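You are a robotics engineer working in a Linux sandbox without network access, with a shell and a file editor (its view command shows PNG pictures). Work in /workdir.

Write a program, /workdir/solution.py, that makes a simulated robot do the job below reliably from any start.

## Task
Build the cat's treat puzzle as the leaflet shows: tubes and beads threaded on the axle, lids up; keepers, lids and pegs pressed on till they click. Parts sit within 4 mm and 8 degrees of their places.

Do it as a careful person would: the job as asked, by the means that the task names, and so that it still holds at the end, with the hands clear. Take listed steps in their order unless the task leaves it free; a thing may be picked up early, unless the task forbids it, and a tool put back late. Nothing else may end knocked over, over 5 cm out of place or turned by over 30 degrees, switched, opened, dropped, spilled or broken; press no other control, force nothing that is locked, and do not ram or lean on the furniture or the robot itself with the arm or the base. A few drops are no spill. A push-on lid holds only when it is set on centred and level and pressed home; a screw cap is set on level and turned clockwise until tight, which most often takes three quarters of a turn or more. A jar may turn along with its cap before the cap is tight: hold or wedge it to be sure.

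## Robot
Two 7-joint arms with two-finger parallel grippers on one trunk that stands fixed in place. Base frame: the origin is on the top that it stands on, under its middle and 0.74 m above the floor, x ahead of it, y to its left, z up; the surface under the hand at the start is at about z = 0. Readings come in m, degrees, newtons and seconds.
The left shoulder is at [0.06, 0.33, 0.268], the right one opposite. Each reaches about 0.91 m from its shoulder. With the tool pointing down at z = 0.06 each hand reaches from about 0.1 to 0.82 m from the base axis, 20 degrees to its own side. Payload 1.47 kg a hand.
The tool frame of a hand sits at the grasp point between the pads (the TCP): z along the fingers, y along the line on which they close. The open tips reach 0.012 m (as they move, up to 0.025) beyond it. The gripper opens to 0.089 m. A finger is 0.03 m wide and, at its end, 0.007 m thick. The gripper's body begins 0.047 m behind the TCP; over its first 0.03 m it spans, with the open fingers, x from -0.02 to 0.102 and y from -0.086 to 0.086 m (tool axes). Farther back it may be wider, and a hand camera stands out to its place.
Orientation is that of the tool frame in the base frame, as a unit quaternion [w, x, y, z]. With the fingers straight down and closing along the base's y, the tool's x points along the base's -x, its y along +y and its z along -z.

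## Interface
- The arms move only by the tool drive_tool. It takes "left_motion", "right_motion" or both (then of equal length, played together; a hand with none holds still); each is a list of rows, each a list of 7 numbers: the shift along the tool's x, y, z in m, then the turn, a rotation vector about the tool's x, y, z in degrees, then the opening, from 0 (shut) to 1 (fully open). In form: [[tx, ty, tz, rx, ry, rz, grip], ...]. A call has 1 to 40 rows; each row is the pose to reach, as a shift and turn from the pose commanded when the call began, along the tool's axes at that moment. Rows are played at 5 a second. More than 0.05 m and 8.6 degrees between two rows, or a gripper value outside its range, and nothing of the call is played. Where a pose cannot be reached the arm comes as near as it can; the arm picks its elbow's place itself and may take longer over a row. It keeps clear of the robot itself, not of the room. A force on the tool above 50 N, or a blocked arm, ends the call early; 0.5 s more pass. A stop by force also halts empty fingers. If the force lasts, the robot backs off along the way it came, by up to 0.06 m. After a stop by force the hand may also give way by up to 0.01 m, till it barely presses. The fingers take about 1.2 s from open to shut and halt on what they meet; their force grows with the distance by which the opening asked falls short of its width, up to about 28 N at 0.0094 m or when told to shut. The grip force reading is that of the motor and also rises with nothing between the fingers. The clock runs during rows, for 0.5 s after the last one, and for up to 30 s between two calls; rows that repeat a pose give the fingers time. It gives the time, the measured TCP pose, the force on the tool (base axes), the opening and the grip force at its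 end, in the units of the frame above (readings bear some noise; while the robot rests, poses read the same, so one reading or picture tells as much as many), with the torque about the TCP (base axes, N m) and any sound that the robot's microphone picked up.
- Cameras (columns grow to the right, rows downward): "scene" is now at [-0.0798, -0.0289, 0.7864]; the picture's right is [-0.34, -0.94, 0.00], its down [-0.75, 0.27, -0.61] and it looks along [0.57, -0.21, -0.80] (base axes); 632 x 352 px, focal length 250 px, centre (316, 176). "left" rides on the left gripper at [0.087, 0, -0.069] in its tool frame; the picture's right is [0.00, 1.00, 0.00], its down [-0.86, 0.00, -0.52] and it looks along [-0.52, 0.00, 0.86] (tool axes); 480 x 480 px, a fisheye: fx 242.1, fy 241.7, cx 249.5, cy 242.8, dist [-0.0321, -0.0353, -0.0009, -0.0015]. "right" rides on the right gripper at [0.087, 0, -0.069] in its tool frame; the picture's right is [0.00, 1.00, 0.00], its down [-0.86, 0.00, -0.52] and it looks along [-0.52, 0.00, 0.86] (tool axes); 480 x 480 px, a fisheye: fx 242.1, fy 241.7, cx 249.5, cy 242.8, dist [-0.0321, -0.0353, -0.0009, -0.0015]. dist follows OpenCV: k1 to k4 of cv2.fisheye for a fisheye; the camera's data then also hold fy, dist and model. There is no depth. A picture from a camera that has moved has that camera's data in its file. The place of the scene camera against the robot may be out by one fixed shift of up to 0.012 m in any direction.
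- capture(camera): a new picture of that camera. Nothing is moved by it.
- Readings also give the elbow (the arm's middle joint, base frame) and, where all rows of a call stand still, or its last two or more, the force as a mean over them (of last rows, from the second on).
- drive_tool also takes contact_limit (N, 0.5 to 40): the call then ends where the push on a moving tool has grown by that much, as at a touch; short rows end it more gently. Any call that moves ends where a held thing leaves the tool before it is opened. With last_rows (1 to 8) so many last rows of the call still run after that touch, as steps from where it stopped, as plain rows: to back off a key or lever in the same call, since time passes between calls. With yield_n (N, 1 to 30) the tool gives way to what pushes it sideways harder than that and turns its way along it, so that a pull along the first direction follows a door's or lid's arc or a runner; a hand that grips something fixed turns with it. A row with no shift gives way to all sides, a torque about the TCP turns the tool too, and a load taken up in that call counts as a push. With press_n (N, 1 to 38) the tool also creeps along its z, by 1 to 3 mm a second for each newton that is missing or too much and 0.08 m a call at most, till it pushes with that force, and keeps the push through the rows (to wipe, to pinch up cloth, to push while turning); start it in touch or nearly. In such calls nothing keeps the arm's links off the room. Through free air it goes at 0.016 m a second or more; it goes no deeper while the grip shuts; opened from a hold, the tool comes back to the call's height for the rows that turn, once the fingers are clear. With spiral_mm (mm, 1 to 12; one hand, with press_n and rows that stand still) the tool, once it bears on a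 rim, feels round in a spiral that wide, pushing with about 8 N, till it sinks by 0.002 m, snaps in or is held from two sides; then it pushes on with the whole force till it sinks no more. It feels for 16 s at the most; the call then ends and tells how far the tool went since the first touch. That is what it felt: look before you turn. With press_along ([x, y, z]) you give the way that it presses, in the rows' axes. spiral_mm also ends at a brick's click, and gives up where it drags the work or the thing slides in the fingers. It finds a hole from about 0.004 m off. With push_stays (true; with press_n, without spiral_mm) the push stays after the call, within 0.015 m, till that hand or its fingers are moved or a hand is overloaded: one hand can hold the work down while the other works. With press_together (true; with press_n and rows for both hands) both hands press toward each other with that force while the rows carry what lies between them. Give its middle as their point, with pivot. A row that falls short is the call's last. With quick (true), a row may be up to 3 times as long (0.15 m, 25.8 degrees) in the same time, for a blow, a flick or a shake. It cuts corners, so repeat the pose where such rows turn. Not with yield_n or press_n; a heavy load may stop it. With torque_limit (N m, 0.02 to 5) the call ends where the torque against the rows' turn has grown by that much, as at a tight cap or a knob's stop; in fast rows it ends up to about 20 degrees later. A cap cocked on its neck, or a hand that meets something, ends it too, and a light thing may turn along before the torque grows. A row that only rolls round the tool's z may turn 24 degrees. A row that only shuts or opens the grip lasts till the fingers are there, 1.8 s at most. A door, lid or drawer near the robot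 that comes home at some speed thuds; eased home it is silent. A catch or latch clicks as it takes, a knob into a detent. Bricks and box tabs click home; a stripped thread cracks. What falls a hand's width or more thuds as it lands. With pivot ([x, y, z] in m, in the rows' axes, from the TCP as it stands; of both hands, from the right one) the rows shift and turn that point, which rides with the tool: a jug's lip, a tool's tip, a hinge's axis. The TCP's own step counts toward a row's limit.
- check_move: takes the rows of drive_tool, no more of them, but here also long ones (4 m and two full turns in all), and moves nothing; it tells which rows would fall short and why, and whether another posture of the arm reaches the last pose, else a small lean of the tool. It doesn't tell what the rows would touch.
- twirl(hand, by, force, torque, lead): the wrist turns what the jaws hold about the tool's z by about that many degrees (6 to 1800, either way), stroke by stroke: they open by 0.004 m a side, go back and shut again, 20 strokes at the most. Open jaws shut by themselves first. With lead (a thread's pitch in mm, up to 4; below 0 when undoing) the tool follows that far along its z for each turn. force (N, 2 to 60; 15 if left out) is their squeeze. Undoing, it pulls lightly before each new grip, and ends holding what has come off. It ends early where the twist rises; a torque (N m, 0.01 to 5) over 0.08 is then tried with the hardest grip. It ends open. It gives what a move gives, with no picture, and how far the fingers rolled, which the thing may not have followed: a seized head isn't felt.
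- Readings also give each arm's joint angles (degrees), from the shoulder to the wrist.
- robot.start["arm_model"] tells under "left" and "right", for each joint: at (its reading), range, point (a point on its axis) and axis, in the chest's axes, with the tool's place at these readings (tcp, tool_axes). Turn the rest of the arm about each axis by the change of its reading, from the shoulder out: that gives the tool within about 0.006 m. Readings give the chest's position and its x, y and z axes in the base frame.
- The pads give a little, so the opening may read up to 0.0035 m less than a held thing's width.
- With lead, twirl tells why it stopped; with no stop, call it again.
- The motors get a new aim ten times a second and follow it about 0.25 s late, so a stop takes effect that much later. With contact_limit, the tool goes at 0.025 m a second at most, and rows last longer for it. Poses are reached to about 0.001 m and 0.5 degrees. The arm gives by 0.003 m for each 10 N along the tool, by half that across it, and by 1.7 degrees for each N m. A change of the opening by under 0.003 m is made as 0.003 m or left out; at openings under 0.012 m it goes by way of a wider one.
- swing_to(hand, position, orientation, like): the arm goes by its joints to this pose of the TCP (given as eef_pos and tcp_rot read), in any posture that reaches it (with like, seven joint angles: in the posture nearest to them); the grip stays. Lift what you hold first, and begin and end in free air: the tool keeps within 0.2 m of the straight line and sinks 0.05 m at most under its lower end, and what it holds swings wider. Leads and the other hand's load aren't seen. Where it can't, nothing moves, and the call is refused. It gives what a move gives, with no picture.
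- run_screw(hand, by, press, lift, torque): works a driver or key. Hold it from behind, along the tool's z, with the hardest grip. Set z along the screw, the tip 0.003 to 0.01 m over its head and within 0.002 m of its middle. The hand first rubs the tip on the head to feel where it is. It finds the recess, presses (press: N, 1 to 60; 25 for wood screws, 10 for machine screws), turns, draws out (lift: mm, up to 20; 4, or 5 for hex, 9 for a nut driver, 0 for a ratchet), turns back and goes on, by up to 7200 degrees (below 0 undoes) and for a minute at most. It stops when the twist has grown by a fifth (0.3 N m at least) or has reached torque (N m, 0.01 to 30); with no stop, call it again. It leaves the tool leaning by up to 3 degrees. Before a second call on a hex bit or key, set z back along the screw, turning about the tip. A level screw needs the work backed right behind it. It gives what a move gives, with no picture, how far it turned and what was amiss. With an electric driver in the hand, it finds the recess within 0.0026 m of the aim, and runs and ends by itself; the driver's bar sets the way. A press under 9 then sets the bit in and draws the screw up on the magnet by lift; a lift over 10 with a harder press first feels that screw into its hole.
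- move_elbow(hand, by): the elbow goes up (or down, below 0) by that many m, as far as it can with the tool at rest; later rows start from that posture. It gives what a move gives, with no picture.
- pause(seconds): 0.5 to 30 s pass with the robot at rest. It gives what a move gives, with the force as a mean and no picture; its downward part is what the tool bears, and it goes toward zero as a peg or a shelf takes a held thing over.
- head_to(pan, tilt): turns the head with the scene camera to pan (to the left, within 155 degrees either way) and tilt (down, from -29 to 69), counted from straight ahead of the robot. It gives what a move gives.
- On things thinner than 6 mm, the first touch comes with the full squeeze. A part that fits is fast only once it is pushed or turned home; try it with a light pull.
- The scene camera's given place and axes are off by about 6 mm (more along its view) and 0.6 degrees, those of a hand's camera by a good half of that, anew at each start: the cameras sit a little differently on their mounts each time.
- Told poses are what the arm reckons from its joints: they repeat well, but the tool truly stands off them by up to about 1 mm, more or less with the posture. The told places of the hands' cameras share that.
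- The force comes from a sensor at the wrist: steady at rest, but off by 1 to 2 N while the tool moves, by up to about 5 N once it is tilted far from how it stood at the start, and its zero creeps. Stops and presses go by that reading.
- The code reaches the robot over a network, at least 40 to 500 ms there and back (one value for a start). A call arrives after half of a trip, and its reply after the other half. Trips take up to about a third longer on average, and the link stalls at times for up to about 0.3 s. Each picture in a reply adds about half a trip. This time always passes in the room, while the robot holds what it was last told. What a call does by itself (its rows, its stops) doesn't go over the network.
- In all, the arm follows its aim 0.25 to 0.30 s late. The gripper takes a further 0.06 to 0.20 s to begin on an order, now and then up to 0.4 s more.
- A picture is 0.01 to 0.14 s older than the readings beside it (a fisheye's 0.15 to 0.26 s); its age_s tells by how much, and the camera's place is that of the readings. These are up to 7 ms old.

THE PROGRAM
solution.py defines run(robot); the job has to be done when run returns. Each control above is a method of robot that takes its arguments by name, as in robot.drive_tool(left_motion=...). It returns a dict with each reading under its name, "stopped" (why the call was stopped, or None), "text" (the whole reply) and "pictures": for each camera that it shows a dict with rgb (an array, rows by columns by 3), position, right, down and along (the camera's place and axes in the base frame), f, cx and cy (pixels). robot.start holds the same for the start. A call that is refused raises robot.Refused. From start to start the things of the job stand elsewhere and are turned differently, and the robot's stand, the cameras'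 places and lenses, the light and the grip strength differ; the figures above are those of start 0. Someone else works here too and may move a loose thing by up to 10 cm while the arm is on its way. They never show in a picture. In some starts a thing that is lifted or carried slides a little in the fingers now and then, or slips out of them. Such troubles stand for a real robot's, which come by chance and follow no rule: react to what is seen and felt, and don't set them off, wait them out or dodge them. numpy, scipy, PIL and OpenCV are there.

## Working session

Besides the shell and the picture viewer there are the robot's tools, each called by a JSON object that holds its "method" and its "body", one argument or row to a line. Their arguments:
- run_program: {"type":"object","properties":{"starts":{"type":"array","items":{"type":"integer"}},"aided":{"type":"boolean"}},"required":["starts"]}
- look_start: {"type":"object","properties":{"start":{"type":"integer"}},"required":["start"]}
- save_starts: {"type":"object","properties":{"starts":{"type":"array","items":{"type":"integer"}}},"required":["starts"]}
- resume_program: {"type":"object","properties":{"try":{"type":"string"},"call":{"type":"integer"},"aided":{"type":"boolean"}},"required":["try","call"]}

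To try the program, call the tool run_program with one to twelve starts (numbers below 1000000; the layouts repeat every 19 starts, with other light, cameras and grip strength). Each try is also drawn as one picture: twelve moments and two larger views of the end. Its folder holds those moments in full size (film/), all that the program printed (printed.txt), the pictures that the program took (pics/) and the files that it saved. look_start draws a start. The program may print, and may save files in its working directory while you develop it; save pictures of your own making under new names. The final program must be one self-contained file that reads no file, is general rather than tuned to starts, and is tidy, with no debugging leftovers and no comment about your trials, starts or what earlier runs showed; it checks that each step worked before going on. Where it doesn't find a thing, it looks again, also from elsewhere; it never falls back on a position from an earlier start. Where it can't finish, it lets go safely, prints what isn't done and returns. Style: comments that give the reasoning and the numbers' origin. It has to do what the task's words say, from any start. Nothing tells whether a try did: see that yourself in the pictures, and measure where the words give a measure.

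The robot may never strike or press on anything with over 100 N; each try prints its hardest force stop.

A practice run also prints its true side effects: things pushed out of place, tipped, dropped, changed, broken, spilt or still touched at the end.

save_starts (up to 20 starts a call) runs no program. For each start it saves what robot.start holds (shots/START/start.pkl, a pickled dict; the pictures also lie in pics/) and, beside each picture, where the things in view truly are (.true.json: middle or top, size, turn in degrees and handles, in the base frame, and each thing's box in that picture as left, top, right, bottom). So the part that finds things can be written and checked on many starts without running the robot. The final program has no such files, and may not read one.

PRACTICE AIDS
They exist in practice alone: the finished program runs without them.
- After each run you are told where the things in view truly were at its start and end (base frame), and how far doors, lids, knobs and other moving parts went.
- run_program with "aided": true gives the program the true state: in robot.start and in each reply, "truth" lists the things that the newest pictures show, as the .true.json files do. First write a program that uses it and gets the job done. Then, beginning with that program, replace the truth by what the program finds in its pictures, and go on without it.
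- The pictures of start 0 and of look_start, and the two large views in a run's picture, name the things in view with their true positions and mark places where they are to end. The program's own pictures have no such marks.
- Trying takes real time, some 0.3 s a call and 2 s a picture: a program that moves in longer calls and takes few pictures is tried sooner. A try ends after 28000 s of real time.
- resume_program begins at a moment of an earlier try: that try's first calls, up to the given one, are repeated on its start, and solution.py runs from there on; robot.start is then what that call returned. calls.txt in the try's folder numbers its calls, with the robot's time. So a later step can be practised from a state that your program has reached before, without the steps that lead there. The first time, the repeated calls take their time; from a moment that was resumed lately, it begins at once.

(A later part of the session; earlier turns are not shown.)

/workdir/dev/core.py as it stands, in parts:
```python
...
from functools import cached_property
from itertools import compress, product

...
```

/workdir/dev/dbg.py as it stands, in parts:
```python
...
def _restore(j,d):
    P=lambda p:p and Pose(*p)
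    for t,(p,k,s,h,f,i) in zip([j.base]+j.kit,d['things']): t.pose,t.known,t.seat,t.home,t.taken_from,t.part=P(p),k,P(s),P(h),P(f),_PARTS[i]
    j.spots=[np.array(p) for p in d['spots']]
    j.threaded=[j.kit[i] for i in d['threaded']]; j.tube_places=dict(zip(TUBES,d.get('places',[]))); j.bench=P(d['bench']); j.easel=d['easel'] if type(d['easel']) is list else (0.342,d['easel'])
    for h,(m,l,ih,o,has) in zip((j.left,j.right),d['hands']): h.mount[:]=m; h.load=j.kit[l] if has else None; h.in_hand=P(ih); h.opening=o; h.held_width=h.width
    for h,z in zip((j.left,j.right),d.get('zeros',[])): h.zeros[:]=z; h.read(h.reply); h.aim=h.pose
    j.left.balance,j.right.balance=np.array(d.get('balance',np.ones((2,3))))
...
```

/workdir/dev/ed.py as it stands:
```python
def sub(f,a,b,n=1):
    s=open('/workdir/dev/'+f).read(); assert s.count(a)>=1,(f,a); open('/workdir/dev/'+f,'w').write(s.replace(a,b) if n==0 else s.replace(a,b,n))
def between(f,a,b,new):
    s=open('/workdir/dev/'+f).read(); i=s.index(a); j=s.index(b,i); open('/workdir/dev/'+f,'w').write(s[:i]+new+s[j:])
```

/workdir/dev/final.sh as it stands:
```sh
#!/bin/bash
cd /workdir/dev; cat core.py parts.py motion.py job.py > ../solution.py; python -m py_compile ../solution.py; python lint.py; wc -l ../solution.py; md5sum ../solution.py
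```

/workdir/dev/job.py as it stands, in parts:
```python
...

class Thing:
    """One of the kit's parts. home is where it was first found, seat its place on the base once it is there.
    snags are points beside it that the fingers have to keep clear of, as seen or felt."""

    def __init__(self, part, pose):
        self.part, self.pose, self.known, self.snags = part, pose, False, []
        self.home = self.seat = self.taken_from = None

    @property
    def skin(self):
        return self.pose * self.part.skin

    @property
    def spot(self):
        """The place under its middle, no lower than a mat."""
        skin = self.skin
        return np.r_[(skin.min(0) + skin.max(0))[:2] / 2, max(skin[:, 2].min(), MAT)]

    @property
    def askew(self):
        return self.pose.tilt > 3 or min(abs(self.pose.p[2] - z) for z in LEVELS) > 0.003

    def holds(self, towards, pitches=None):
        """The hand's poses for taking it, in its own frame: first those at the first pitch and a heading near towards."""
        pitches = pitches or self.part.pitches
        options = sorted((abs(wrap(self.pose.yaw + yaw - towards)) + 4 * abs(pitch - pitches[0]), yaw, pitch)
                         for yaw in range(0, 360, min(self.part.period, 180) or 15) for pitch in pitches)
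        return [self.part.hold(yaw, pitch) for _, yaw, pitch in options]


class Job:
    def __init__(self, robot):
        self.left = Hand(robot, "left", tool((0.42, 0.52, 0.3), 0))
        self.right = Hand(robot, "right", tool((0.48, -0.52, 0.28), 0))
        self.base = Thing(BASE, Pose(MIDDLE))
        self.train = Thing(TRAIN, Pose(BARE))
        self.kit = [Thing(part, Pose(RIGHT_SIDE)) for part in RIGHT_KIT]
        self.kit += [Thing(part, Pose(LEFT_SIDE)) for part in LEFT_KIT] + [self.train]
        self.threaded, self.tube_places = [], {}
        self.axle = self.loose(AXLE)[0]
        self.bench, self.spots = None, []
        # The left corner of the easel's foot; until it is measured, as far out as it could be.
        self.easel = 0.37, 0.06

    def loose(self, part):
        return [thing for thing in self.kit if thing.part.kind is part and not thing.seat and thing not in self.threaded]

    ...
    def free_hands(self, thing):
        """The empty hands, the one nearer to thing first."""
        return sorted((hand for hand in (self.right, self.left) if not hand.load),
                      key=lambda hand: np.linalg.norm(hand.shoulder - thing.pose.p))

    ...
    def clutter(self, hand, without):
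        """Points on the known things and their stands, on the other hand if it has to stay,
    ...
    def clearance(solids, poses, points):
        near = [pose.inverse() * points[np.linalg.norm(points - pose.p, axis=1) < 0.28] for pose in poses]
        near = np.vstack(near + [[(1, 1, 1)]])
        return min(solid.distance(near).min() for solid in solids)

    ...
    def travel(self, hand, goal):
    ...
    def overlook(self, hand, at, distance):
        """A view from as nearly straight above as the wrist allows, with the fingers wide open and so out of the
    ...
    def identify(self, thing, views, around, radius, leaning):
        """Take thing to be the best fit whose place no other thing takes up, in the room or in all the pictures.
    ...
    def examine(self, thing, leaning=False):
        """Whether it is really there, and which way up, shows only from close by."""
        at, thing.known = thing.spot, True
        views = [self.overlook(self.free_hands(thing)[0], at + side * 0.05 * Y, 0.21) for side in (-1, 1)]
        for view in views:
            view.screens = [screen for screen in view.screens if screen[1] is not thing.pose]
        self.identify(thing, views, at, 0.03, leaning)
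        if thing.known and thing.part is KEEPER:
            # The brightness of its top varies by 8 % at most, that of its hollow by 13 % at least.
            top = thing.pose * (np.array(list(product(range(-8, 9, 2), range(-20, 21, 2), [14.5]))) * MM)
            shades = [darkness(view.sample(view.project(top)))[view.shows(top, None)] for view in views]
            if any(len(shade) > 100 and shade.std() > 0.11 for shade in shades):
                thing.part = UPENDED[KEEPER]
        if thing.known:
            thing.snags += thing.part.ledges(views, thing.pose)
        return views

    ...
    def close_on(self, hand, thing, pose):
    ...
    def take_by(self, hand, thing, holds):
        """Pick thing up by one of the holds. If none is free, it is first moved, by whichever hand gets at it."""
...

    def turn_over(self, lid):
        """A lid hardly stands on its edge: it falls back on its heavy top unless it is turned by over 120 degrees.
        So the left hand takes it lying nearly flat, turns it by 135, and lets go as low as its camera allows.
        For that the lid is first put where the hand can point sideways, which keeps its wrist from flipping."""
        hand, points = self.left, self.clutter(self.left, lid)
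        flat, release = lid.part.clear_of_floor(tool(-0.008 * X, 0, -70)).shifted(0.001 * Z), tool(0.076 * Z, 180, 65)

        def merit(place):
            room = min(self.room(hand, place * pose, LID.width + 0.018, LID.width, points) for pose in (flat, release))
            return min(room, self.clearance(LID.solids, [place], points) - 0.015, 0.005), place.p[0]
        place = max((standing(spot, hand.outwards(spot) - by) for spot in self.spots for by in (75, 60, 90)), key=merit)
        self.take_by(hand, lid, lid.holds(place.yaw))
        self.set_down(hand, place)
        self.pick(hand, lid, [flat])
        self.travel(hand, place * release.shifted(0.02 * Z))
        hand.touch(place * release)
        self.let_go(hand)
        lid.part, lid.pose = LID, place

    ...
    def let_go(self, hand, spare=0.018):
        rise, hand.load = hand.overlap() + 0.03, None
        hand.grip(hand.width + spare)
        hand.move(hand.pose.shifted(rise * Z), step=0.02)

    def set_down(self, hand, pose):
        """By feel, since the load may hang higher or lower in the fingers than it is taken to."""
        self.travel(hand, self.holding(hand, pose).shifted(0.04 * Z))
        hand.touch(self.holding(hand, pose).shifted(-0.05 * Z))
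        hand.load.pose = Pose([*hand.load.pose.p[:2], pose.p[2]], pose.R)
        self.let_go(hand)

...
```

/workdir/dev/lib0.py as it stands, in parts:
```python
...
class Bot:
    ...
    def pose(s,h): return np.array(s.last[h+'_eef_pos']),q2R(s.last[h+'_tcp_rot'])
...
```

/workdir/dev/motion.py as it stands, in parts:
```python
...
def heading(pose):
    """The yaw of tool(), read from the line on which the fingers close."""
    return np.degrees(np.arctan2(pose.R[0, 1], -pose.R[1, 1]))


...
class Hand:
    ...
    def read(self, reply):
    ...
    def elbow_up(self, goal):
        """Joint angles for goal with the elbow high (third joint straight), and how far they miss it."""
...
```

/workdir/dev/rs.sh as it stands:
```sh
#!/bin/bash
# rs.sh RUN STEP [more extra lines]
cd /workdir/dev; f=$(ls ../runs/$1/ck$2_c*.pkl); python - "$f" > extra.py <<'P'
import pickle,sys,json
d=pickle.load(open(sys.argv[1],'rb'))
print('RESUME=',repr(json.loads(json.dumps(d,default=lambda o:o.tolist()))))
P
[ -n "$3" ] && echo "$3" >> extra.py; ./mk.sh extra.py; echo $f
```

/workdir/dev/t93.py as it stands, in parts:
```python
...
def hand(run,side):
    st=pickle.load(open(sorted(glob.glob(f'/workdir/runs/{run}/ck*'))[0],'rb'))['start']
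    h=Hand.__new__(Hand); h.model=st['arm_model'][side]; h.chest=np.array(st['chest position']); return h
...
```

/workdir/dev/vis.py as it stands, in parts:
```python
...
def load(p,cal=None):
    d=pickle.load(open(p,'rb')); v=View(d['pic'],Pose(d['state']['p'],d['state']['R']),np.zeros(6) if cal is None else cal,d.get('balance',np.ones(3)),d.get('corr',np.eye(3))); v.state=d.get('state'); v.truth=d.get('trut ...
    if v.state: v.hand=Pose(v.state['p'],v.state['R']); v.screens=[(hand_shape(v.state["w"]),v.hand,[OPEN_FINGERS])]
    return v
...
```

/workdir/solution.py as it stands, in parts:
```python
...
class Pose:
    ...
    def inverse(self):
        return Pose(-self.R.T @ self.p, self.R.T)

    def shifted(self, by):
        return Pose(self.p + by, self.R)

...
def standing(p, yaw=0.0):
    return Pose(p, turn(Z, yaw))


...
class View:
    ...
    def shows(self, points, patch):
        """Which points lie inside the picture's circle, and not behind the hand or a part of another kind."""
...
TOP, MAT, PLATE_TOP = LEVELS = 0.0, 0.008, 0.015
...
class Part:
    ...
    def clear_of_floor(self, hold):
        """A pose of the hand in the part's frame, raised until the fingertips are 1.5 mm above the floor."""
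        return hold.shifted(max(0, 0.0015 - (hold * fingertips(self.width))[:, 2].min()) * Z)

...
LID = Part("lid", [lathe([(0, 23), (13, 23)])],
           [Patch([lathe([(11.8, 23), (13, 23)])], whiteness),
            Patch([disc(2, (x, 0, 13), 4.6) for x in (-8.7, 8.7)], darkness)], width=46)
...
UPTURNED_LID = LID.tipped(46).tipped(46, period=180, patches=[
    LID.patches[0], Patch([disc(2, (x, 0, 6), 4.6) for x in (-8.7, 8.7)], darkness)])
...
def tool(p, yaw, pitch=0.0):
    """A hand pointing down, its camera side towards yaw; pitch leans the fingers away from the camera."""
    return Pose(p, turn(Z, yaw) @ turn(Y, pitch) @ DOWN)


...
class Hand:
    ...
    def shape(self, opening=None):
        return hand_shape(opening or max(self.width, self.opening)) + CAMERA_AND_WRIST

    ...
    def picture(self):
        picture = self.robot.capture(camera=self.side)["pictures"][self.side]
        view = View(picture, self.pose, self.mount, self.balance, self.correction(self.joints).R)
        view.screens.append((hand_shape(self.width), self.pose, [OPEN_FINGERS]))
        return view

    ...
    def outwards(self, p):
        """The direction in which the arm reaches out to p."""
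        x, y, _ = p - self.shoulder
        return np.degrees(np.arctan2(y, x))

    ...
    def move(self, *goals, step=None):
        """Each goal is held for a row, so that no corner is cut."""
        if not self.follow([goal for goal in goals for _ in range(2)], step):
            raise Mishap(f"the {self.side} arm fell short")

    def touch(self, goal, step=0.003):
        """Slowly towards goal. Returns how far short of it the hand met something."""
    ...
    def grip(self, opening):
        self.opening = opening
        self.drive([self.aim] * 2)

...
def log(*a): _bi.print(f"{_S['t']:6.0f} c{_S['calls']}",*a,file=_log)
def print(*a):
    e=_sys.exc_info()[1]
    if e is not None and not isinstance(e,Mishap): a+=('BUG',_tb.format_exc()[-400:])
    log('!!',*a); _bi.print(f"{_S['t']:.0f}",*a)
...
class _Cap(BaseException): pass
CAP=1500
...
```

```bash
cd /workdir/dev; cat > x.py <<'E'
from ed import *
sub('job.py','''        """Whether it is really there, and which way up, shows only from close by."""
        at, thing.known = thing.spot, True
        views = [self.overlook(self.free_hands(thing)[0], at + side * 0.05 * Y, 0.21) for side in (-1, 1)]
        for view in views:
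            view.screens = [screen for screen in view.screens if screen[1] is not thing.pose]
        self.identify(thing, views, at, 0.03, leaning)
''','''        """Whether it is really there, and which way up, shows best from close by. But near its shoulder the hand
        can't get straight above it; if a finger then hides it, the hand looks again from higher up."""
        at = thing.spot
        for distance in 0.21, 0.32:
            thing.known = True
            views = [self.overlook(self.free_hands(thing)[0], at + side * 0.05 * Y, distance) for side in (-1, 1)]
            for view in views:
                view.screens = [screen for screen in view.screens if screen[1] is not thing.pose]
            self.identify(thing, views, at, 0.03, leaning)
            if thing.known or any(view.shows(thing.skin, None).mean() > 0.8 for view in views):
                break
''')
E
python x.py; ./final.sh; cat > hk.py <<'E'
def hook(j):
    import time; t0=time.time()
    lid=sorted(j.loose(LID),key=lambda t:t.pose.p[0])[0]; res=[]; hand=j.left; hand.opening=0.064
    p=np.array((0.484,0.17,MAT)); spot=standing(p,hand.outwards(p)-78)
    def see():
        hand.picture(); t=min([t for t in _S['truth'] if t['name']=='tube lid'],key=lambda t:t['centre'][0]); return t.get('tilt',0),np.array(t['centre'])
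    def tip(c,first,second,deeper):
        lid.part=part=UPTURNED_LID; lid.pose=standing((*c[:2],MAT if c[2]>0.0105 else TOP),hand.outwards(c)-80)
        q=lid.pose*part.clear_of_floor(tool((-0.012,0,0),0,first)).shifted(0.001*Z); hand.opening=0.064
        j.travel(hand,q.shifted(0.03*Z)); j.close_on(hand,lid,q)
        q=spot*tool((0,0,0),180,second); low=min((q*s.skin)[:,2].min() for s in hand.shape()); q=q.shifted((MAT-low-deeper)*Z)
        j.travel(hand,q.shifted((deeper+0.008)*Z)); short=hand.touch(q)
        gap=lid.skin[:,2].min()-MAT; z=hand.pose.p[2]-MAT
        j.let_go(hand)
        return (*see(),f'z{z*1000:.0f} g{gap*1000:.0f} s{short*1000:.0f}')
    tilt,c=180,np.array((0.485,0.251,0.015)); todo=list(TRIALS)
    while todo and time.time()-t0<SECS:
      try:
        if 30<tilt<150: break
        up=tilt<30; t=(-72,40,0) if up else todo[0]
        tilt,c,b=tip(c,*t); res.append(f'{"flip" if up else t} {b}>{tilt}@{((spot.inverse()*c)*1000).round().astype(int)[:2]};'); log('RESULT',res[-1])
        if not up and (tilt>30 or len(todo)==len(TRIALS)): todo.pop(0)
      except Mishap as e: log('!!',e); res.append('!'+str(e)[4:30]); hand.load=None; hand.grip(0.07); hand.move(hand.pose.shifted(0.05*Z)); tilt,c=see()
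    print(*res); raise _Cap()
HOOK_AT=STOP_AT=20; CAP=400; SECS=480
TRIALS=[(-72,54,0.02),(-72,54,0.006),(-72,58,0.006),(-72,50,0.006),(-72,54,0.006),(-72,46,0.006),(-72,58,0.006)]
E
./rs.sh 074_start90017 20 "$(cat hk.py)"; tail -3 ../solution.py | cut -c1-100
```

```text
unused: ['run']
find {'leaning', 'count'}
find {'leaning'}
longest line 124
2022 ../solution.py
2be45bd0614b6527627e0d1fa6dc74bd  ../solution.py
2165 ../solution.py
../runs/074_start90017/ck20_c524.pkl
    print(*res); raise _Cap()
HOOK_AT=STOP_AT=20; CAP=400; SECS=480
TRIALS=[(-72,54,0.02),(-72,54,0.006),(-72,58,0.006),(-72,50,0.006),(-72,54,0.006),(-72,46,0.006),(-7
```

{"method": "resume_program", "body": {
  "try": "074_start90017",
  "call": 561,
  "aided": true
}}

```text
start 90017: the program ran to its end; ended at 1520 s after 157 calls; force stops 0; side effects: none; picture: runs/075_start90017/film.png
truly, at the start (base frame, m): cat puzzle base middle [0.531, -0.146, 0.021], turned 107.0 degrees; upright middle [0.445, -0.585, 0.072], turned 90.0 degrees; upright middle [0.525, -0.585, 0.072], turned -90.0 degrees; axle middle [0.584, 0.08, 0.023], turned 0.0 degrees; orange treat tube middle [0.584, 0.16, 0.052], turned 90.0 degrees; green treat tube middle [0.484, 0.16, 0.052], turned 90.0 degrees; purple treat tube middle [0.684, 0.16, 0.052], turned 90.0 degrees; spacer bead middle [0.635, -0.595, 0.018], turned 90.0 degrees; spacer bead middle [0.635, -0.535, 0.018], turned 90.0 degrees; paw cup middle [0.635, -0.445, 0.025], turned 90.0 degrees; axle keeper middle [0.445, -0.515, 0.016], turned 90.0 degrees; axle keeper middle [0.525, -0.515, 0.016], turned 90.0 degrees; tube lid middle [0.684, 0.25, 0.015], turned 90.0 degrees; tube lid middle [0.584, 0.25, 0.015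], turned 90.0 degrees; tube lid middle [0.484, 0.25, 0.015], turned 90.0 degrees; maze peg middle [0.435, -0.46, 0.03], turned 90.0 degrees
truly, at the end (base frame, m): cat puzzle base middle [0.531, -0.146, 0.021], turned 107.0 degrees; upright middle [0.516, -0.27, 0.079], turned 107.0 degrees; upright middle [0.45, -0.05, 0.079], turned -73.0 degrees; orange treat tube middle [0.505, -0.232, 0.104], turned 107.0 degrees; green treat tube middle [0.484, -0.16, 0.104], turned 107.0 degrees; purple treat tube middle [0.462, -0.088, 0.104], turned 107.0 degrees; spacer bead middle [0.494, -0.196, 0.124], turned 17.0 degrees; paw cup middle [0.635, -0.445, 0.025], turned 90.0 degrees; axle keeper middle [0.516, -0.27, 0.144], turned 107.0 degrees; axle keeper middle [0.45, -0.05, 0.144], turned 107.0 degrees; tube lid middle [0.581, 0.248, 0.015], turned 90.0 degrees; tube lid middle [0.493, 0.184, 0.015], turned 45.0 degrees; maze peg middle [0.435, -0.46, 0.03], turned 90.0 degrees; maze peg middle [0.455, -0.408, 0.03], turned 90.0 degrees; maze peg middle [0.495, -0.46, 0.03], turned 90.0 degrees; maze peg middle [0.515, -0.408, 0.03], turned 90.0 degrees
1520 (-72, 54, 0.02) z39 g17 s4>0@[-1  3]; flip z30 g3 s0>180@[4 2]; !fingers met something besi (-72, 54, 0.006) z48 g28 s-0>180@[64 15]; (-72, 58, 0.006) z56 g38 s0>0@[-9 -3]; flip z30 g3 s1>180@[ 0 -3]; !fingers met something besi (-72, 58, 0.006) z56 g38 s0>0@[ -5 -10]; flip z29 g1 s-0>180@[ 0 -2]; (-72, 58, 0.006) z56 g38 s0>0@[-10  -2]; flip z29 g2 s-0>180@[-2  1]; (-72, 58, 0.006) z55 g37 s-1>0@[-15   7];
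1520 CAP BUG ^^
  File "solution.py", line 2018, in run
    while steps and job.attempt(*steps[0][1:]):
                    ~~~~~~~~~~~^^^^^^^^^^^^^^^
  File "solution.py", line 2112, in _att
    if _S['att'] in np.atleast_1d(HOOK_AT): hook(j)
                                            ~~~~^^^
  File "solution.py", line 2163, in hook
    print(*res); raise _Cap()
                 ^^^^^^^^^^^^
<run_path>._Cap

1520 end 157 calls 312 pics
```

```bash
cd /workdir/dev; ./lg 075_start90017 0 160 'touch |grip 0.0(00|64) |truth' 26 120
```

```text
c8 touch close_on<tip<hook short 0.7 [484.8 263.5 32.6] F [-0.4 -0.1 -0.7]
c9 grip 0.000 w 0.046 F [-0.2 -0.3 -0.2] J [-13 39 -8 119 68 84 -160]
c13 touch tip<hook short 4.3 [484.1 170.2 47.2] F [-0.6 0. -0.3]
c14 grip 0.064 w 0.064 F [-0.6 0.2 -0.6] J [13 27 -15 125 68 68 30]
c16 truth cat puzzle base [0.531, -0.146, 0.021] yaw 107.0 tilt 0
c16 truth upright [0.516, -0.27, 0.079] yaw 107.0 tilt 0
c16 truth upright [0.45, -0.05, 0.079] yaw -73.0 tilt 0
c16 truth axle [0.483, -0.161, 0.125] yaw -73.0 tilt 5
c16 truth orange treat tube [0.505, -0.232, 0.104] yaw 107.0 tilt 2
c16 truth green treat tube [0.484, -0.16, 0.104] yaw 107.0 tilt 2
c16 truth purple treat tube [0.462, -0.088, 0.104] yaw 107.0 tilt 1
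c16 truth spacer bead [0.472, -0.124, 0.124] yaw 17.0 tilt 90
c16 truth spacer bead [0.494, -0.196, 0.124] yaw 17.0 tilt 90
c16 truth paw cup [0.635, -0.445, 0.025] yaw 90.0 tilt 0
c16 truth axle keeper [0.516, -0.27, 0.144] yaw 107.0 tilt 0
c16 truth axle keeper [0.45, -0.05, 0.144] yaw 107.0 tilt 0
c16 truth tube lid [0.684, 0.25, 0.015] yaw 90.0 tilt 0
c16 truth tube lid [0.584, 0.25, 0.015] yaw 90.0 tilt 0
c16 truth tube lid [0.487, 0.171, 0.015] yaw -6.0 tilt 0
c16 truth maze peg [0.435, -0.46, 0.03] yaw 90.0 tilt 0
c22 touch close_on<tip<hook short 2.9 [488.9 182.6 34.8] F [-0.7 0.3 0.5]
c23 grip 0.000 w 0.0452 F [-0.2 -0.2 -0.3] J [-1 41 -8 115 69 85 -158]
c27 touch tip<hook short 0.4 [484.1 170. 37.9] F [-0.1 -0.2 -0.4]
c30 truth tube lid [0.485, 0.166, 0.015] yaw 168.0 tilt 180
c36 touch close_on<tip<hook short 3.2 [487.4 177.8 35.1] F [-0.4 -0.2 -0.5]
c37 grip 0.064 w 0.0636 F [-0.2 -0.1 -0.4] J [6 42 -16 114 72 90 -159]
... 40 more
```

```bash
cd /workdir/dev; cat > x.py <<'E'
from ed import *
s=open('job.py').read()
a=s.index('    def turn_over(self, lid):'); b=s.index('        self.travel(hand, place * release.shifted(0.02 * Z))')
s=s[:a]+'''    def turn_over(self, lid):
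        """A lid hardly stands on its edge: it falls back on its top unless it is turned by over 120 degrees.
        So the left hand takes it lying nearly flat, leans over the other way and lets go just above the mat.
        For that the lid is first put where the hand can point sideways, which keeps its wrist from flipping."""
        hand, points, release = self.left, self.clutter(self.left, lid), next(self.lid_releases)
        flat = lid.part.clear_of_floor(tool(-0.012 * X, 0, -70)).shifted(0.0015 * Z)

        def merit(place):
            room = min(self.room(hand, place * pose, LID.width + 0.018, LID.width, points) for pose in (flat, release))
            return min(room, self.clearance(LID.solids, [place], points) - 0.015, 0.005), place.p[0]
        place = max((standing(spot, hand.outwards(spot) - by) for spot in self.spots for by in (75, 90, 60)), key=merit)
        self.take_by(hand, lid, lid.holds(place.yaw))
        self.set_down(hand, place)
        self.travel(hand, place * flat.shifted(0.03 * Z))
        self.close_on(hand, lid, place * flat)
'''+s[b:]
open('job.py','w').write(s)
sub('job.py','''

class Thing:''','''# Where the hand lets go of a lid that it has turned over: with its camera 3 to 8 mm clear of the mat.
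# They take turns, so that a lid that bounces back on its top doesn't fall the same way again.
LID_RELEASES = tool(0.055 * Z, 180, 60), tool(0.045 * Z, 180, 56)


class Thing:''')
sub('job.py','''        self.bench, self.spots = None, []
''','''        self.bench, self.spots, self.lid_releases = None, [], cycle(LID_RELEASES)
''')
sub('core.py','compress, ','compress, cycle, ')
E
python x.py; ./final.sh; grep -n "itertools" ../solution.py; grep -n -B4 -A4 "^LID_RELEASES" ../solution.py | cut -c1-70; cat > t103.py <<'E'
import pickle,glob,numpy as np,os
os.makedirs('/tmp/fk',exist_ok=True); os.chdir('/tmp/fk')
exec(''.join(open('/workdir/dev/'+f).read() for f in('core.py','parts.py','motion.py','job.py','dbg.py')))
np.set_printoptions(precision=3,suppress=True,linewidth=200)
st=pickle.load(open('/workdir/shots/100/start.pkl','rb'))
class R: start=st
for s in (90017,777777,48211):
    j=Job(R); _restore(j,pickle.load(open(glob.glob(f'/workdir/runs/074_start{s}/ck20*')[0],'rb'))); lid=min(j.loose(LID),key=lambda t:t.pose.p[0]); lid.part=UPTURNED_LID
    j.take_by=j.set_down=j.close_on=j.let_go=j.left.touch=lambda *a:None
    j.travel=lambda h,q:_bi.print(s,q.p,round(heading(q)),h.elbow_up(q)[0].round())
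    j.turn_over(lid)
E
python t103.py; cp ../solution.py bak072/solution_final076.py; python -c "print([n%19 for n in (2001,3010,7777,12345,31416,65432,123457,404040,654321,918273)])"
```

```text
unused: ['run']
find {'count', 'leaning'}
find {'leaning'}
longest line 124
2026 ../solution.py
32785c6c8118fae7f47632001956eec5  ../solution.py
15:from itertools import compress, cycle, product
986-# Offsets in steps for feeling round an opening that was missed: t
987-FEEL = np.array([(0, 0)] + [(r * np.cos(a), r * np.sin(a)) for r i
988-# Where the hand lets go of a lid that it has turned over: with it
989-# They take turns, so that a lid that bounces back on its top does
990:LID_RELEASES = tool(0.055 * Z, 180, 60), tool(0.045 * Z, 180, 56)
991-
992-
993-class Thing:
994-    """One of the kit's parts. home is where it was first found, s
90017 [0.483 0.263 0.063] -86 [ -20.   30.    0.  126.   68.   78. -157.]
90017 [0.484 0.251 0.083] 94 [-15.  20.   0. 131.  66.  69.  31.]
777777 [0.446 0.112 0.063] -106 [   1.   32.    0.  123.   68.   78. -155.]
777777 [0.443 0.1   0.083] 74 [  6.  22.   0. 128.  66.  69.  32.]
48211 [0.45  0.205 0.063] -94 [ -13.   28.    0.  129.   67.   78. -158.]
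48211 [0.449 0.193 0.083] 86 [ -7.  18.   0. 134.  65.  69.  29.]
[6, 8, 6, 14, 9, 15, 14, 5, 18, 3]
```

{"method": "run_program", "body": {
  "starts": [2001,3010,7778,12345,31416,65432,123460,404040,654321,918273]
}}

```text
start 2001: the program ran to its end; ended at 1642 s after 724 calls; force stops 0; side effects: none; picture: runs/076_start2001/film.png
truly, at the start (base frame, m): cat puzzle base middle [0.495, -0.232, 0.021], turned 86.0 degrees; upright middle [0.454, -0.633, 0.072], turned 93.0 degrees; upright middle [0.534, -0.629, 0.072], turned -87.0 degrees; axle middle [0.549, 0.039, 0.023], turned 3.0 degrees; orange treat tube middle [0.545, 0.119, 0.052], turned 93.0 degrees; green treat tube middle [0.445, 0.114, 0.052], turned 93.0 degrees; purple treat tube middle [0.645, 0.124, 0.052], turned 93.0 degrees; spacer bead middle [0.645, -0.634, 0.018], turned 93.0 degrees; spacer bead middle [0.642, -0.574, 0.018], turned 93.0 degrees; paw cup middle [0.637, -0.484, 0.025], turned 93.0 degrees; axle keeper middle [0.451, -0.563, 0.016], turned 93.0 degrees; axle keeper middle [0.531, -0.559, 0.016], turned 93.0 degrees; tube lid middle [0.64, 0.214, 0.015], turned 93.0 degrees; tube lid middle [0.54, 0.209, 0.015], turned 93.0 degrees; tube lid middle [0.44, 0.203, 0.015], turned 93.0 degrees; maze peg middle [0.438, -0.509, 0.03], turned 93.0 degrees
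truly, at the end (base frame, m): cat puzzle base middle [0.494, -0.232, 0.021], turned 86.0 degrees; upright middle [0.436, -0.342, 0.079], turned 86.0 degrees; upright middle [0.453, -0.113, 0.079], turned -94.0 degrees; orange treat tube middle [0.439, -0.303, 0.104], turned 86.0 degrees; green treat tube middle [0.445, -0.227, 0.104], turned 86.0 degrees; purple treat tube middle [0.451, -0.151, 0.104], turned 86.0 degrees; spacer bead middle [0.448, -0.19, 0.124], turned -4.0 degrees; spacer bead middle [0.442, -0.265, 0.124], turned 176.0 degrees; paw cup middle [0.553, -0.135, 0.032], turned 89.0 degrees; axle keeper middle [0.453, -0.113, 0.144], turned 86.0 degrees; axle keeper middle [0.436, -0.342, 0.144], turned 86.0 degrees; tube lid middle [0.451, -0.151, 0.148], turned -94.0 degrees; tube lid middle [0.445, -0.227, 0.148], turned -93.0 degrees; tube lid middle [0.439, -0.303, 0.148], turned 87.0 degrees; maze peg middle [0.525, -0.306, 0.037], turned 89.0 degrees; maze peg middle [0.56, -0.261, 0.037], turned 91.0 degrees
The puzzle is built.

start 3010: the program ran to its end; ended at 1607 s after 722 calls; force stops 0; side effects: none; picture: runs/076_start3010/film.png
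truly, at the start (base frame, m): cat puzzle base middle [0.517, -0.2, 0.021], turned 94.0 degrees; upright middle [0.445, -0.635, 0.072], turned 90.0 degrees; upright middle [0.525, -0.635, 0.072], turned -90.0 degrees; axle middle [0.547, 0.021, 0.023], turned -1.0 degrees; orange treat tube middle [0.548, 0.101, 0.052], turned 89.0 degrees; green treat tube middle [0.448, 0.102, 0.052], turned 89.0 degrees; purple treat tube middle [0.648, 0.1, 0.052], turned 89.0 degrees; spacer bead middle [0.635, -0.645, 0.018], turned 90.0 degrees; spacer bead middle [0.635, -0.585, 0.018], turned 90.0 degrees; paw cup middle [0.635, -0.495, 0.025], turned 90.0 degrees; axle keeper middle [0.445, -0.565, 0.016], turned 90.0 degrees; axle keeper middle [0.525, -0.565, 0.016], turned 90.0 degrees; tube lid middle [0.649, 0.19, 0.015], turned 89.0 degrees; tube lid middle [0.549, 0.191, 0.015], turned 89.0 degrees; tube lid middle [0.449, 0.192, 0.015], turned 89.0 degrees; maze peg middle [0.435, -0.51, 0.03], turned 90.0 degrees
truly, at the end (base frame, m): cat puzzle base middle [0.516, -0.201, 0.021], turned 93.0 degrees; upright middle [0.474, -0.318, 0.079], turned 93.0 degrees; upright middle [0.46, -0.089, 0.079], turned -87.0 degrees; orange treat tube middle [0.472, -0.278, 0.104], turned 93.0 degrees; green treat tube middle [0.467, -0.203, 0.104], turned 93.0 degrees; purple treat tube middle [0.463, -0.127, 0.104], turned 93.0 degrees; spacer bead middle [0.47, -0.241, 0.124], turned 3.0 degrees; spacer bead middle [0.465, -0.166, 0.124], turned 4.0 degrees; paw cup middle [0.562, -0.098, 0.032], turned 93.0 degrees; axle keeper middle [0.474, -0.318, 0.144], turned 93.0 degrees; axle keeper middle [0.46, -0.089, 0.144], turned 94.0 degrees; tube lid middle [0.463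, -0.127, 0.148], turned 93.0 degrees; tube lid middle [0.467, -0.203, 0.148], turned -86.0 degrees; tube lid middle [0.472, -0.278, 0.148], turned 95.0 degrees; maze peg middle [0.591, -0.317, 0.037], turned 94.0 degrees; maze peg middle [0.556, -0.271, 0.037], turned 94.0 degrees
The puzzle is built.

start 7778: the program ran to its end; ended at 1695 s after 860 calls; force stops 0; side effects: none; picture: runs/076_start7778/film.png
truly, at the start (base frame, m): cat puzzle base middle [0.541, -0.233, 0.021], turned 94.0 degrees; upright middle [0.445, -0.635, 0.072], turned 90.0 degrees; upright middle [0.525, -0.635, 0.072], turned -90.0 degrees; axle middle [0.562, 0.033, 0.023], turned -5.0 degrees; orange treat tube middle [0.57, 0.113, 0.052], turned 85.0 degrees; green treat tube middle [0.47, 0.123, 0.052], turned 85.0 degrees; purple treat tube middle [0.669, 0.104, 0.052], turned 85.0 degrees; spacer bead middle [0.635, -0.645, 0.018], turned 90.0 degrees; spacer bead middle [0.635, -0.585, 0.018], turned 90.0 degrees; paw cup middle [0.635, -0.495, 0.025], turned 90.0 degrees; axle keeper middle [0.445, -0.565, 0.016], turned 90.0 degrees; axle keeper middle [0.525, -0.565, 0.016], turned 90.0 degrees; tube lid middle [0.678, 0.193, 0.015], turned 85.0 degrees; tube lid middle [0.578, 0.203, 0.015], turned 85.0 degrees; tube lid middle [0.479, 0.212, 0.015], turned 85.0 degrees; maze peg middle [0.435, -0.51, 0.03], turned 90.0 degrees
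truly, at the end (base frame, m): cat puzzle base middle [0.482, -0.224, 0.021], turned 95.0 degrees; upright middle [0.443, -0.343, 0.079], turned 95.0 degrees; upright middle [0.421, -0.114, 0.079], turned -85.0 degrees; orange treat tube middle [0.44, -0.304, 0.104], turned 95.0 degrees; green treat tube middle [0.433, -0.229, 0.104], turned 95.0 degrees; purple treat tube middle [0.426, -0.152, 0.104], turned 95.0 degrees; spacer bead middle [0.436, -0.266, 0.124], turned 5.0 degrees; spacer bead middle [0.429, -0.191, 0.124], turned -175.0 degrees; paw cup middle [0.524, -0.12, 0.032], turned 95.0 degrees; axle keeper middle [0.421, -0.114, 0.144], turned 95.0 degrees; axle keeper middle [0.443, -0.343, 0.144], turned 95.0 degrees; tube lid middle [0.426, -0.152, 0.148], turned 97.0 degrees; tube lid middle [0.433, -0.229, 0.148], turned 94.0 degrees; tube lid middle [0.44, -0.304, 0.148], turned 95.0 degrees; maze peg middle [0.524, -0.293, 0.038], turned 95.0 degrees; maze peg middle [0.552, -0.242, 0.037], turned 95.0 degrees
set_out: the views of the base don't agree
hang_axle: the threaded axle has slid in the fingers
fit_lid: the lid slipped out of the fingers
The puzzle is built.

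start 12345: the program ran to its end; ended at 1968 s after 788 calls; force stops 0; side effects: none; picture: runs/076_start12345/film.png
truly, at the start (base frame, m): cat puzzle base middle [0.531, -0.146, 0.021], turned 107.0 degrees; upright middle [0.445, -0.585, 0.072], turned 90.0 degrees; upright middle [0.525, -0.585, 0.072], turned -90.0 degrees; axle middle [0.584, 0.08, 0.023], turned 0.0 degrees; orange treat tube middle [0.584, 0.16, 0.052], turned 90.0 degrees; green treat tube middle [0.484, 0.16, 0.052], turned 90.0 degrees; purple treat tube middle [0.684, 0.16, 0.052], turned 90.0 degrees; spacer bead middle [0.635, -0.595, 0.018], turned 90.0 degrees; spacer bead middle [0.635, -0.535, 0.018], turned 90.0 degrees; paw cup middle [0.635, -0.445, 0.025], turned 90.0 degrees; axle keeper middle [0.445, -0.515, 0.016], turned 90.0 degrees; axle keeper middle [0.525, -0.515, 0.016], turned 90.0 degrees; tube lid middle [0.684, 0.25, 0.015], turned 90.0 degrees; tube lid middle [0.584, 0.25, 0.015], turned 90.0 degrees; tube lid middle [0.484, 0.25, 0.015], turned 90.0 degrees; maze peg middle [0.435, -0.46, 0.03], turned 90.0 degrees
truly, at the end (base frame, m): cat puzzle base middle [0.531, -0.146, 0.021], turned 107.0 degrees; upright middle [0.516, -0.27, 0.079], turned 107.0 degrees; upright middle [0.45, -0.05, 0.079], turned -73.0 degrees; orange treat tube middle [0.505, -0.232, 0.104], turned 107.0 degrees; green treat tube middle [0.483, -0.16, 0.104], turned 107.0 degrees; purple treat tube middle [0.461, -0.087, 0.104], turned 107.0 degrees; paw cup middle [0.552, -0.035, 0.032], turned 107.0 degrees; axle keeper middle [0.516, -0.27, 0.144], turned 107.0 degrees; axle keeper middle [0.45, -0.05, 0.144], turned 107.0 degrees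; tube lid middle [0.461, -0.087, 0.148], turned 107.0 degrees; tube lid middle [0.483, -0.16, 0.148], turned 107.0 degrees; tube lid middle [0.505, -0.232, 0.148], turned 107.0 degrees; maze peg middle [0.631, -0.241, 0.037], turned 107.0 degrees; maze peg middle [0.603, -0.149, 0.038], turned 106.0 degrees; maze peg middle [0.586, -0.204, 0.037], turned 106.0 degrees; maze peg middle [0.559, -0.113, 0.037], turned 107.0 degrees
fit_lid: the lid is not where it seemed to be, or out of reach
The puzzle is built.

start 31416: the program ran to its end; ended at 1583 s after 767 calls; force stops 0; side effects: none; picture: runs/076_start31416/film.png
truly, at the start (base frame, m): cat puzzle base middle [0.538, -0.211, 0.021], turned 70.0 degrees; upright middle [0.449, -0.631, 0.072], turned 92.0 degrees; upright middle [0.529, -0.629, 0.072], turned -88.0 degrees; axle middle [0.541, 0.043, 0.023], turned -8.0 degrees; orange treat tube middle [0.552, 0.122, 0.052], turned 82.0 degrees; green treat tube middle [0.453, 0.135, 0.052], turned 82.0 degrees; purple treat tube middle [0.651, 0.109, 0.052], turned 82.0 degrees; spacer bead middle [0.639, -0.635, 0.018], turned 92.0 degrees; spacer bead middle [0.637, -0.575, 0.018], turned 92.0 degrees; paw cup middle [0.634, -0.485, 0.025], turned 92.0 degrees; axle keeper middle [0.446, -0.561, 0.016], turned 92.0 degrees; axle keeper middle [0.526, -0.559, 0.016], turned 92.0 degrees; tube lid middle [0.663, 0.198, 0.015], turned 82.0 degrees; tube lid middle [0.564, 0.211, 0.015], turned 82.0 degrees; tube lid middle [0.465, 0.224, 0.015], turned 82.0 degrees; maze peg middle [0.435, -0.506, 0.03], turned 92.0 degrees
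truly, at the end (base frame, m): cat puzzle base middle [0.63, -0.209, 0.021], turned 75.0 degrees; upright middle [0.551, -0.306, 0.079], turned 74.0 degrees; upright middle [0.612, -0.085, 0.079], turned -105.0 degrees; orange treat tube middle [0.562, -0.267, 0.104], turned 74.0 degrees; green treat tube middle [0.583, -0.195, 0.104], turned 74.0 degrees; purple treat tube middle [0.603, -0.123, 0.104], turned 74.0 degrees; paw cup middle [0.707, -0.127, 0.032], turned 76.0 degrees; axle keeper middle [0.612, -0.085, 0.144], turned 74.0 degrees; axle keeper middle [0.551, -0.306, 0.144], turned 74.0 degrees; tube lid middle [0.603, -0.123, 0.148], turned 73.0 degrees; tube lid middle [0.583, -0.195, 0.148], turned 75.0 degrees; tube lid middle [0.562, -0.267, 0.148], turned 74.0 degrees; maze peg middle [0.688, -0.25, 0.038], turned 78.0 degrees; maze peg middle [0.646, -0.288, 0.037], turned 76.0 degrees; maze peg middle [0.664, -0.343, 0.037], turned 76.0 degrees; maze peg middle [0.671, -0.196, 0.037], turned 76.0 degrees
set_out: the views of the base don't agree
The puzzle is built.

start 65432: the program ran to its end; ended at 1575 s after 699 calls; force stops 0; side effects: none; picture: runs/076_start65432/film.png
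truly, at the start (base frame, m): cat puzzle base middle [0.509, -0.192, 0.021], turned 94.0 degrees; upright middle [0.445, -0.635, 0.072], turned 90.0 degrees; upright middle [0.525, -0.635, 0.072], turned -90.0 degrees; axle middle [0.54, 0.034, 0.023], turned -8.0 degrees; orange treat tube middle [0.551, 0.113, 0.052], turned 82.0 degrees; green treat tube middle [0.452, 0.127, 0.052], turned 82.0 degrees; purple treat tube middle [0.651, 0.1, 0.052], turned 82.0 degrees; spacer bead middle [0.635, -0.645, 0.018], turned 90.0 degrees; spacer bead middle [0.635, -0.585, 0.018], turned 90.0 degrees; paw cup middle [0.635, -0.495, 0.025], turned 90.0 degrees; axle keeper middle [0.445, -0.565, 0.016], turned 90.0 degrees; axle keeper middle [0.525, -0.565, 0.016], turned 90.0 degrees; tube lid middle [0.663, 0.189, 0.015], turned 82.0 degrees; tube lid middle [0.564, 0.203, 0.015], turned 82.0 degrees; tube lid middle [0.465, 0.217, 0.015], turned 82.0 degrees; maze peg middle [0.435, -0.51, 0.03], turned 90.0 degrees
truly, at the end (base frame, m): cat puzzle base middle [0.508, -0.193, 0.021], turned 94.0 degrees; upright middle [0.467, -0.311, 0.079], turned 94.0 degrees; upright middle [0.45, -0.081, 0.079], turned -86.0 degrees; orange treat tube middle [0.464, -0.272, 0.104], turned 94.0 degrees; green treat tube middle [0.459, -0.196, 0.104], turned 94.0 degrees; purple treat tube middle [0.453, -0.12, 0.104], turned 94.0 degrees; paw cup middle [0.552, -0.089, 0.032], turned 94.0 degrees; axle keeper middle [0.45, -0.081, 0.144], turned 94.0 degrees; axle keeper middle [0.467, -0.311, 0.144], turned 94.0 degrees; tube lid middle [0.453, -0.12, 0.148], turned -86.0 degrees; tube lid middle [0.459, -0.196, 0.148], turned 94.0 degrees; tube lid middle [0.464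, -0.272, 0.148], turned 95.0 degrees; maze peg middle [0.549, -0.262, 0.037], turned 94.0 degrees; maze peg middle [0.577, -0.212, 0.037], turned 94.0 degrees; maze peg middle [0.584, -0.307, 0.037], turned 94.0 degrees; maze peg middle [0.542, -0.166, 0.037], turned 85.0 degrees
The puzzle is built.

start 123460: the program ran to its end; ended at 1539 s after 724 calls; force stops 0; side effects: none; picture: runs/076_start123460/film.png
truly, at the start (base frame, m): cat puzzle base middle [0.563, -0.22, 0.021], turned 69.0 degrees; upright middle [0.445, -0.635, 0.072], turned 90.0 degrees; upright middle [0.525, -0.635, 0.072], turned -90.0 degrees; axle middle [0.574, 0.04, 0.023], turned -2.0 degrees; orange treat tube middle [0.576, 0.12, 0.052], turned 88.0 degrees; green treat tube middle [0.476, 0.122, 0.052], turned 88.0 degrees; purple treat tube middle [0.676, 0.117, 0.052], turned 88.0 degrees; spacer bead middle [0.635, -0.645, 0.018], turned 90.0 degrees; spacer bead middle [0.635, -0.585, 0.018], turned 90.0 degrees; paw cup middle [0.635, -0.495, 0.025], turned 90.0 degrees; axle keeper middle [0.445, -0.565, 0.016], turned 90.0 degrees; axle keeper middle [0.525, -0.565, 0.016], turned 90.0 degrees; tube lid middle [0.679, 0.207, 0.015], turned 88.0 degrees; tube lid middle [0.579, 0.21, 0.015], turned 88.0 degrees; tube lid middle [0.479, 0.212, 0.015], turned 88.0 degrees; maze peg middle [0.435, -0.51, 0.03], turned 90.0 degrees
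truly, at the end (base frame, m): cat puzzle base middle [0.563, -0.22, 0.021], turned 69.0 degrees; upright middle [0.475, -0.309, 0.079], turned 69.0 degrees; upright middle [0.558, -0.095, 0.079], turned -111.0 degrees; orange treat tube middle [0.49, -0.272, 0.104], turned 69.0 degrees; green treat tube middle [0.517, -0.2, 0.104], turned 69.0 degrees; purple treat tube middle [0.544, -0.13, 0.104], turned 69.0 degrees; spacer bead middle [0.531, -0.165, 0.124], turned 159.0 degrees; spacer bead middle [0.503, -0.236, 0.124], turned -21.0 degrees; paw cup middle [0.646, -0.146, 0.032], turned 69.0 degrees; axle keeper middle [0.558, -0.095, 0.144], turned 69.0 degrees; axle keeper middle [0.475, -0.309, 0.144], turned 69.0 degrees; tube lid middle [0.544, -0.13, 0.148], turned 69.0 degrees; tube lid middle [0.517, -0.2, 0.148], turned 71.0 degrees; tube lid middle [0.49, -0.272, 0.148], turned 70.0 degrees; maze peg middle [0.57, -0.3, 0.038], turned 69.0 degrees; maze peg middle [0.617, -0.267, 0.037], turned 69.0 degrees
The puzzle is built.

start 404040: the program ran to its end; ended at 1646 s after 716 calls; force stops 0; side effects: none; picture: runs/076_start404040/film.png
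truly, at the start (base frame, m): cat puzzle base middle [0.565, -0.232, 0.021], turned 107.0 degrees; upright middle [0.452, -0.643, 0.072], turned 92.0 degrees; upright middle [0.532, -0.64, 0.072], turned -88.0 degrees; axle middle [0.557, 0.047, 0.023], turned -2.0 degrees; orange treat tube middle [0.559, 0.127, 0.052], turned 88.0 degrees; green treat tube middle [0.459, 0.13, 0.052], turned 88.0 degrees; purple treat tube middle [0.659, 0.124, 0.052], turned 88.0 degrees; spacer bead middle [0.642, -0.647, 0.018], turned 92.0 degrees; spacer bead middle [0.64, -0.587, 0.018], turned 92.0 degrees; paw cup middle [0.638, -0.497, 0.025], turned 92.0 degrees; axle keeper middle [0.45, -0.573, 0.016], turned 92.0 degrees; axle keeper middle [0.53, -0.571, 0.016], turned 92.0 degrees; tube lid middle [0.662, 0.214, 0.015], turned 88.0 degrees; tube lid middle [0.562, 0.217, 0.015], turned 88.0 degrees; tube lid middle [0.462, 0.22, 0.015], turned 88.0 degrees; maze peg middle [0.438, -0.518, 0.03], turned 92.0 degrees
truly, at the end (base frame, m): cat puzzle base middle [0.565, -0.231, 0.021], turned 107.0 degrees; upright middle [0.55, -0.356, 0.079], turned 107.0 degrees; upright middle [0.484, -0.136, 0.079], turned -73.0 degrees; orange treat tube middle [0.54, -0.318, 0.104], turned 107.0 degrees; green treat tube middle [0.518, -0.246, 0.104], turned 107.0 degrees; purple treat tube middle [0.496, -0.173, 0.104], turned 107.0 degrees; spacer bead middle [0.507, -0.21, 0.124], turned 17.0 degrees; paw cup middle [0.586, -0.121, 0.032], turned 109.0 degrees; axle keeper middle [0.484, -0.136, 0.144], turned 107.0 degrees; axle keeper middle [0.55, -0.356, 0.144], turned 107.0 degrees; tube lid middle [0.496, -0.173, 0.148], turned -73.0 degrees; tube lid middle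 [0.518, -0.246, 0.148], turned 107.0 degrees; tube lid middle [0.54, -0.318, 0.148], turned 107.0 degrees; maze peg middle [0.62, -0.29, 0.037], turned 108.0 degrees; maze peg middle [0.637, -0.235, 0.037], turned 109.0 degrees; maze peg middle [0.664, -0.327, 0.037], turned 109.0 degrees
The puzzle is built.

start 654321: the program ran to its end; ended at 1721 s after 690 calls; force stops 0; side effects: none; picture: runs/076_start654321/film.png
truly, at the start (base frame, m): cat puzzle base middle [0.527, -0.243, 0.021], turned 85.0 degrees; upright middle [0.445, -0.635, 0.072], turned 90.0 degrees; upright middle [0.525, -0.635, 0.072], turned -90.0 degrees; axle middle [0.521, 0.046, 0.023], turned -6.0 degrees; orange treat tube middle [0.53, 0.125, 0.052], turned 84.0 degrees; green treat tube middle [0.431, 0.136, 0.052], turned 84.0 degrees; purple treat tube middle [0.63, 0.114, 0.052], turned 84.0 degrees; spacer bead middle [0.635, -0.645, 0.018], turned 90.0 degrees; spacer bead middle [0.635, -0.585, 0.018], turned 90.0 degrees; paw cup middle [0.635, -0.495, 0.025], turned 90.0 degrees; axle keeper middle [0.445, -0.565, 0.016], turned 90.0 degrees; axle keeper middle [0.525, -0.565, 0.016], turned 90.0 degrees; tube lid middle [0.64, 0.204, 0.015], turned 84.0 degrees; tube lid middle [0.54, 0.215, 0.015], turned 84.0 degrees; tube lid middle [0.441, 0.226, 0.015], turned 84.0 degrees; maze peg middle [0.435, -0.51, 0.03], turned 90.0 degrees
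truly, at the end (base frame, m): cat puzzle base middle [0.526, -0.243, 0.021], turned 85.0 degrees; upright middle [0.467, -0.353, 0.079], turned 85.0 degrees; upright middle [0.486, -0.124, 0.079], turned -95.0 degrees; orange treat tube middle [0.471, -0.312, 0.104], turned 85.0 degrees; green treat tube middle [0.477, -0.237, 0.104], turned 85.0 degrees; purple treat tube middle [0.483, -0.162, 0.104], turned 85.0 degrees; spacer bead middle [0.474, -0.275, 0.124], turned -5.0 degrees; spacer bead middle [0.48, -0.2, 0.124], turned -5.0 degrees; paw cup middle [0.586, -0.147, 0.032], turned 85.0 degrees; axle keeper middle [0.486, -0.124, 0.144], turned 85.0 degrees; axle keeper middle [0.467, -0.353, 0.144], turned 85.0 degrees; tube lid middle [0.483, -0.162, 0.148], turned 85.0 degrees; tube lid middle [0.477, -0.237, 0.148], turned 85.0 degrees; tube lid middle [0.471, -0.312, 0.148], turned 87.0 degrees; maze peg middle [0.556, -0.318, 0.037], turned 85.0 degrees; maze peg middle [0.592, -0.273, 0.037], turned 85.0 degrees
The puzzle is built.

start 918273: the program ran to its end; ended at 1676 s after 731 calls; force stops 0; side effects: none; picture: runs/076_start918273/film.png
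truly, at the start (base frame, m): cat puzzle base middle [0.531, -0.243, 0.021], turned 92.0 degrees; upright middle [0.445, -0.635, 0.072], turned 90.0 degrees; upright middle [0.525, -0.635, 0.072], turned -90.0 degrees; axle middle [0.567, 0.022, 0.023], turned -3.0 degrees; orange treat tube middle [0.57, 0.102, 0.052], turned 87.0 degrees; green treat tube middle [0.47, 0.106, 0.052], turned 87.0 degrees; purple treat tube middle [0.67, 0.098, 0.052], turned 87.0 degrees; spacer bead middle [0.635, -0.645, 0.018], turned 90.0 degrees; spacer bead middle [0.635, -0.585, 0.018], turned 90.0 degrees; paw cup middle [0.635, -0.495, 0.025], turned 90.0 degrees; axle keeper middle [0.445, -0.565, 0.016], turned 90.0 degrees; axle keeper middle [0.525, -0.565, 0.016], turned 90.0 degrees; tube lid middle [0.674, 0.187, 0.015], turned 87.0 degrees; tube lid middle [0.574, 0.192, 0.015], turned 87.0 degrees; tube lid middle [0.474, 0.196, 0.015], turned 87.0 degrees; maze peg middle [0.435, -0.51, 0.03], turned 90.0 degrees
truly, at the end (base frame, m): cat puzzle base middle [0.53, -0.243, 0.021], turned 92.0 degrees; upright middle [0.484, -0.359, 0.079], turned 92.0 degrees; upright middle [0.477, -0.13, 0.079], turned -88.0 degrees; orange treat tube middle [0.483, -0.319, 0.104], turned 92.0 degrees; green treat tube middle [0.481, -0.244, 0.104], turned 92.0 degrees; purple treat tube middle [0.479, -0.167, 0.104], turned 92.0 degrees; spacer bead middle [0.48, -0.206, 0.124], turned -178.0 degrees; spacer bead middle [0.482, -0.281, 0.124], turned 2.0 degrees; paw cup middle [0.58, -0.142, 0.032], turned 92.0 degrees; axle keeper middle [0.477, -0.13, 0.144], turned 92.0 degrees; axle keeper middle [0.484, -0.359, 0.144], turned 92.0 degrees; tube lid middle [0.479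, -0.167, 0.148], turned 92.0 degrees; tube lid middle [0.481, -0.244, 0.148], turned 92.0 degrees; tube lid middle [0.483, -0.319, 0.148], turned 92.0 degrees; maze peg middle [0.568, -0.314, 0.037], turned 92.0 degrees; maze peg middle [0.599, -0.265, 0.037], turned 92.0 degrees
fit_lid: the lid is not where it seemed to be, or out of reach
The puzzle is built.
```

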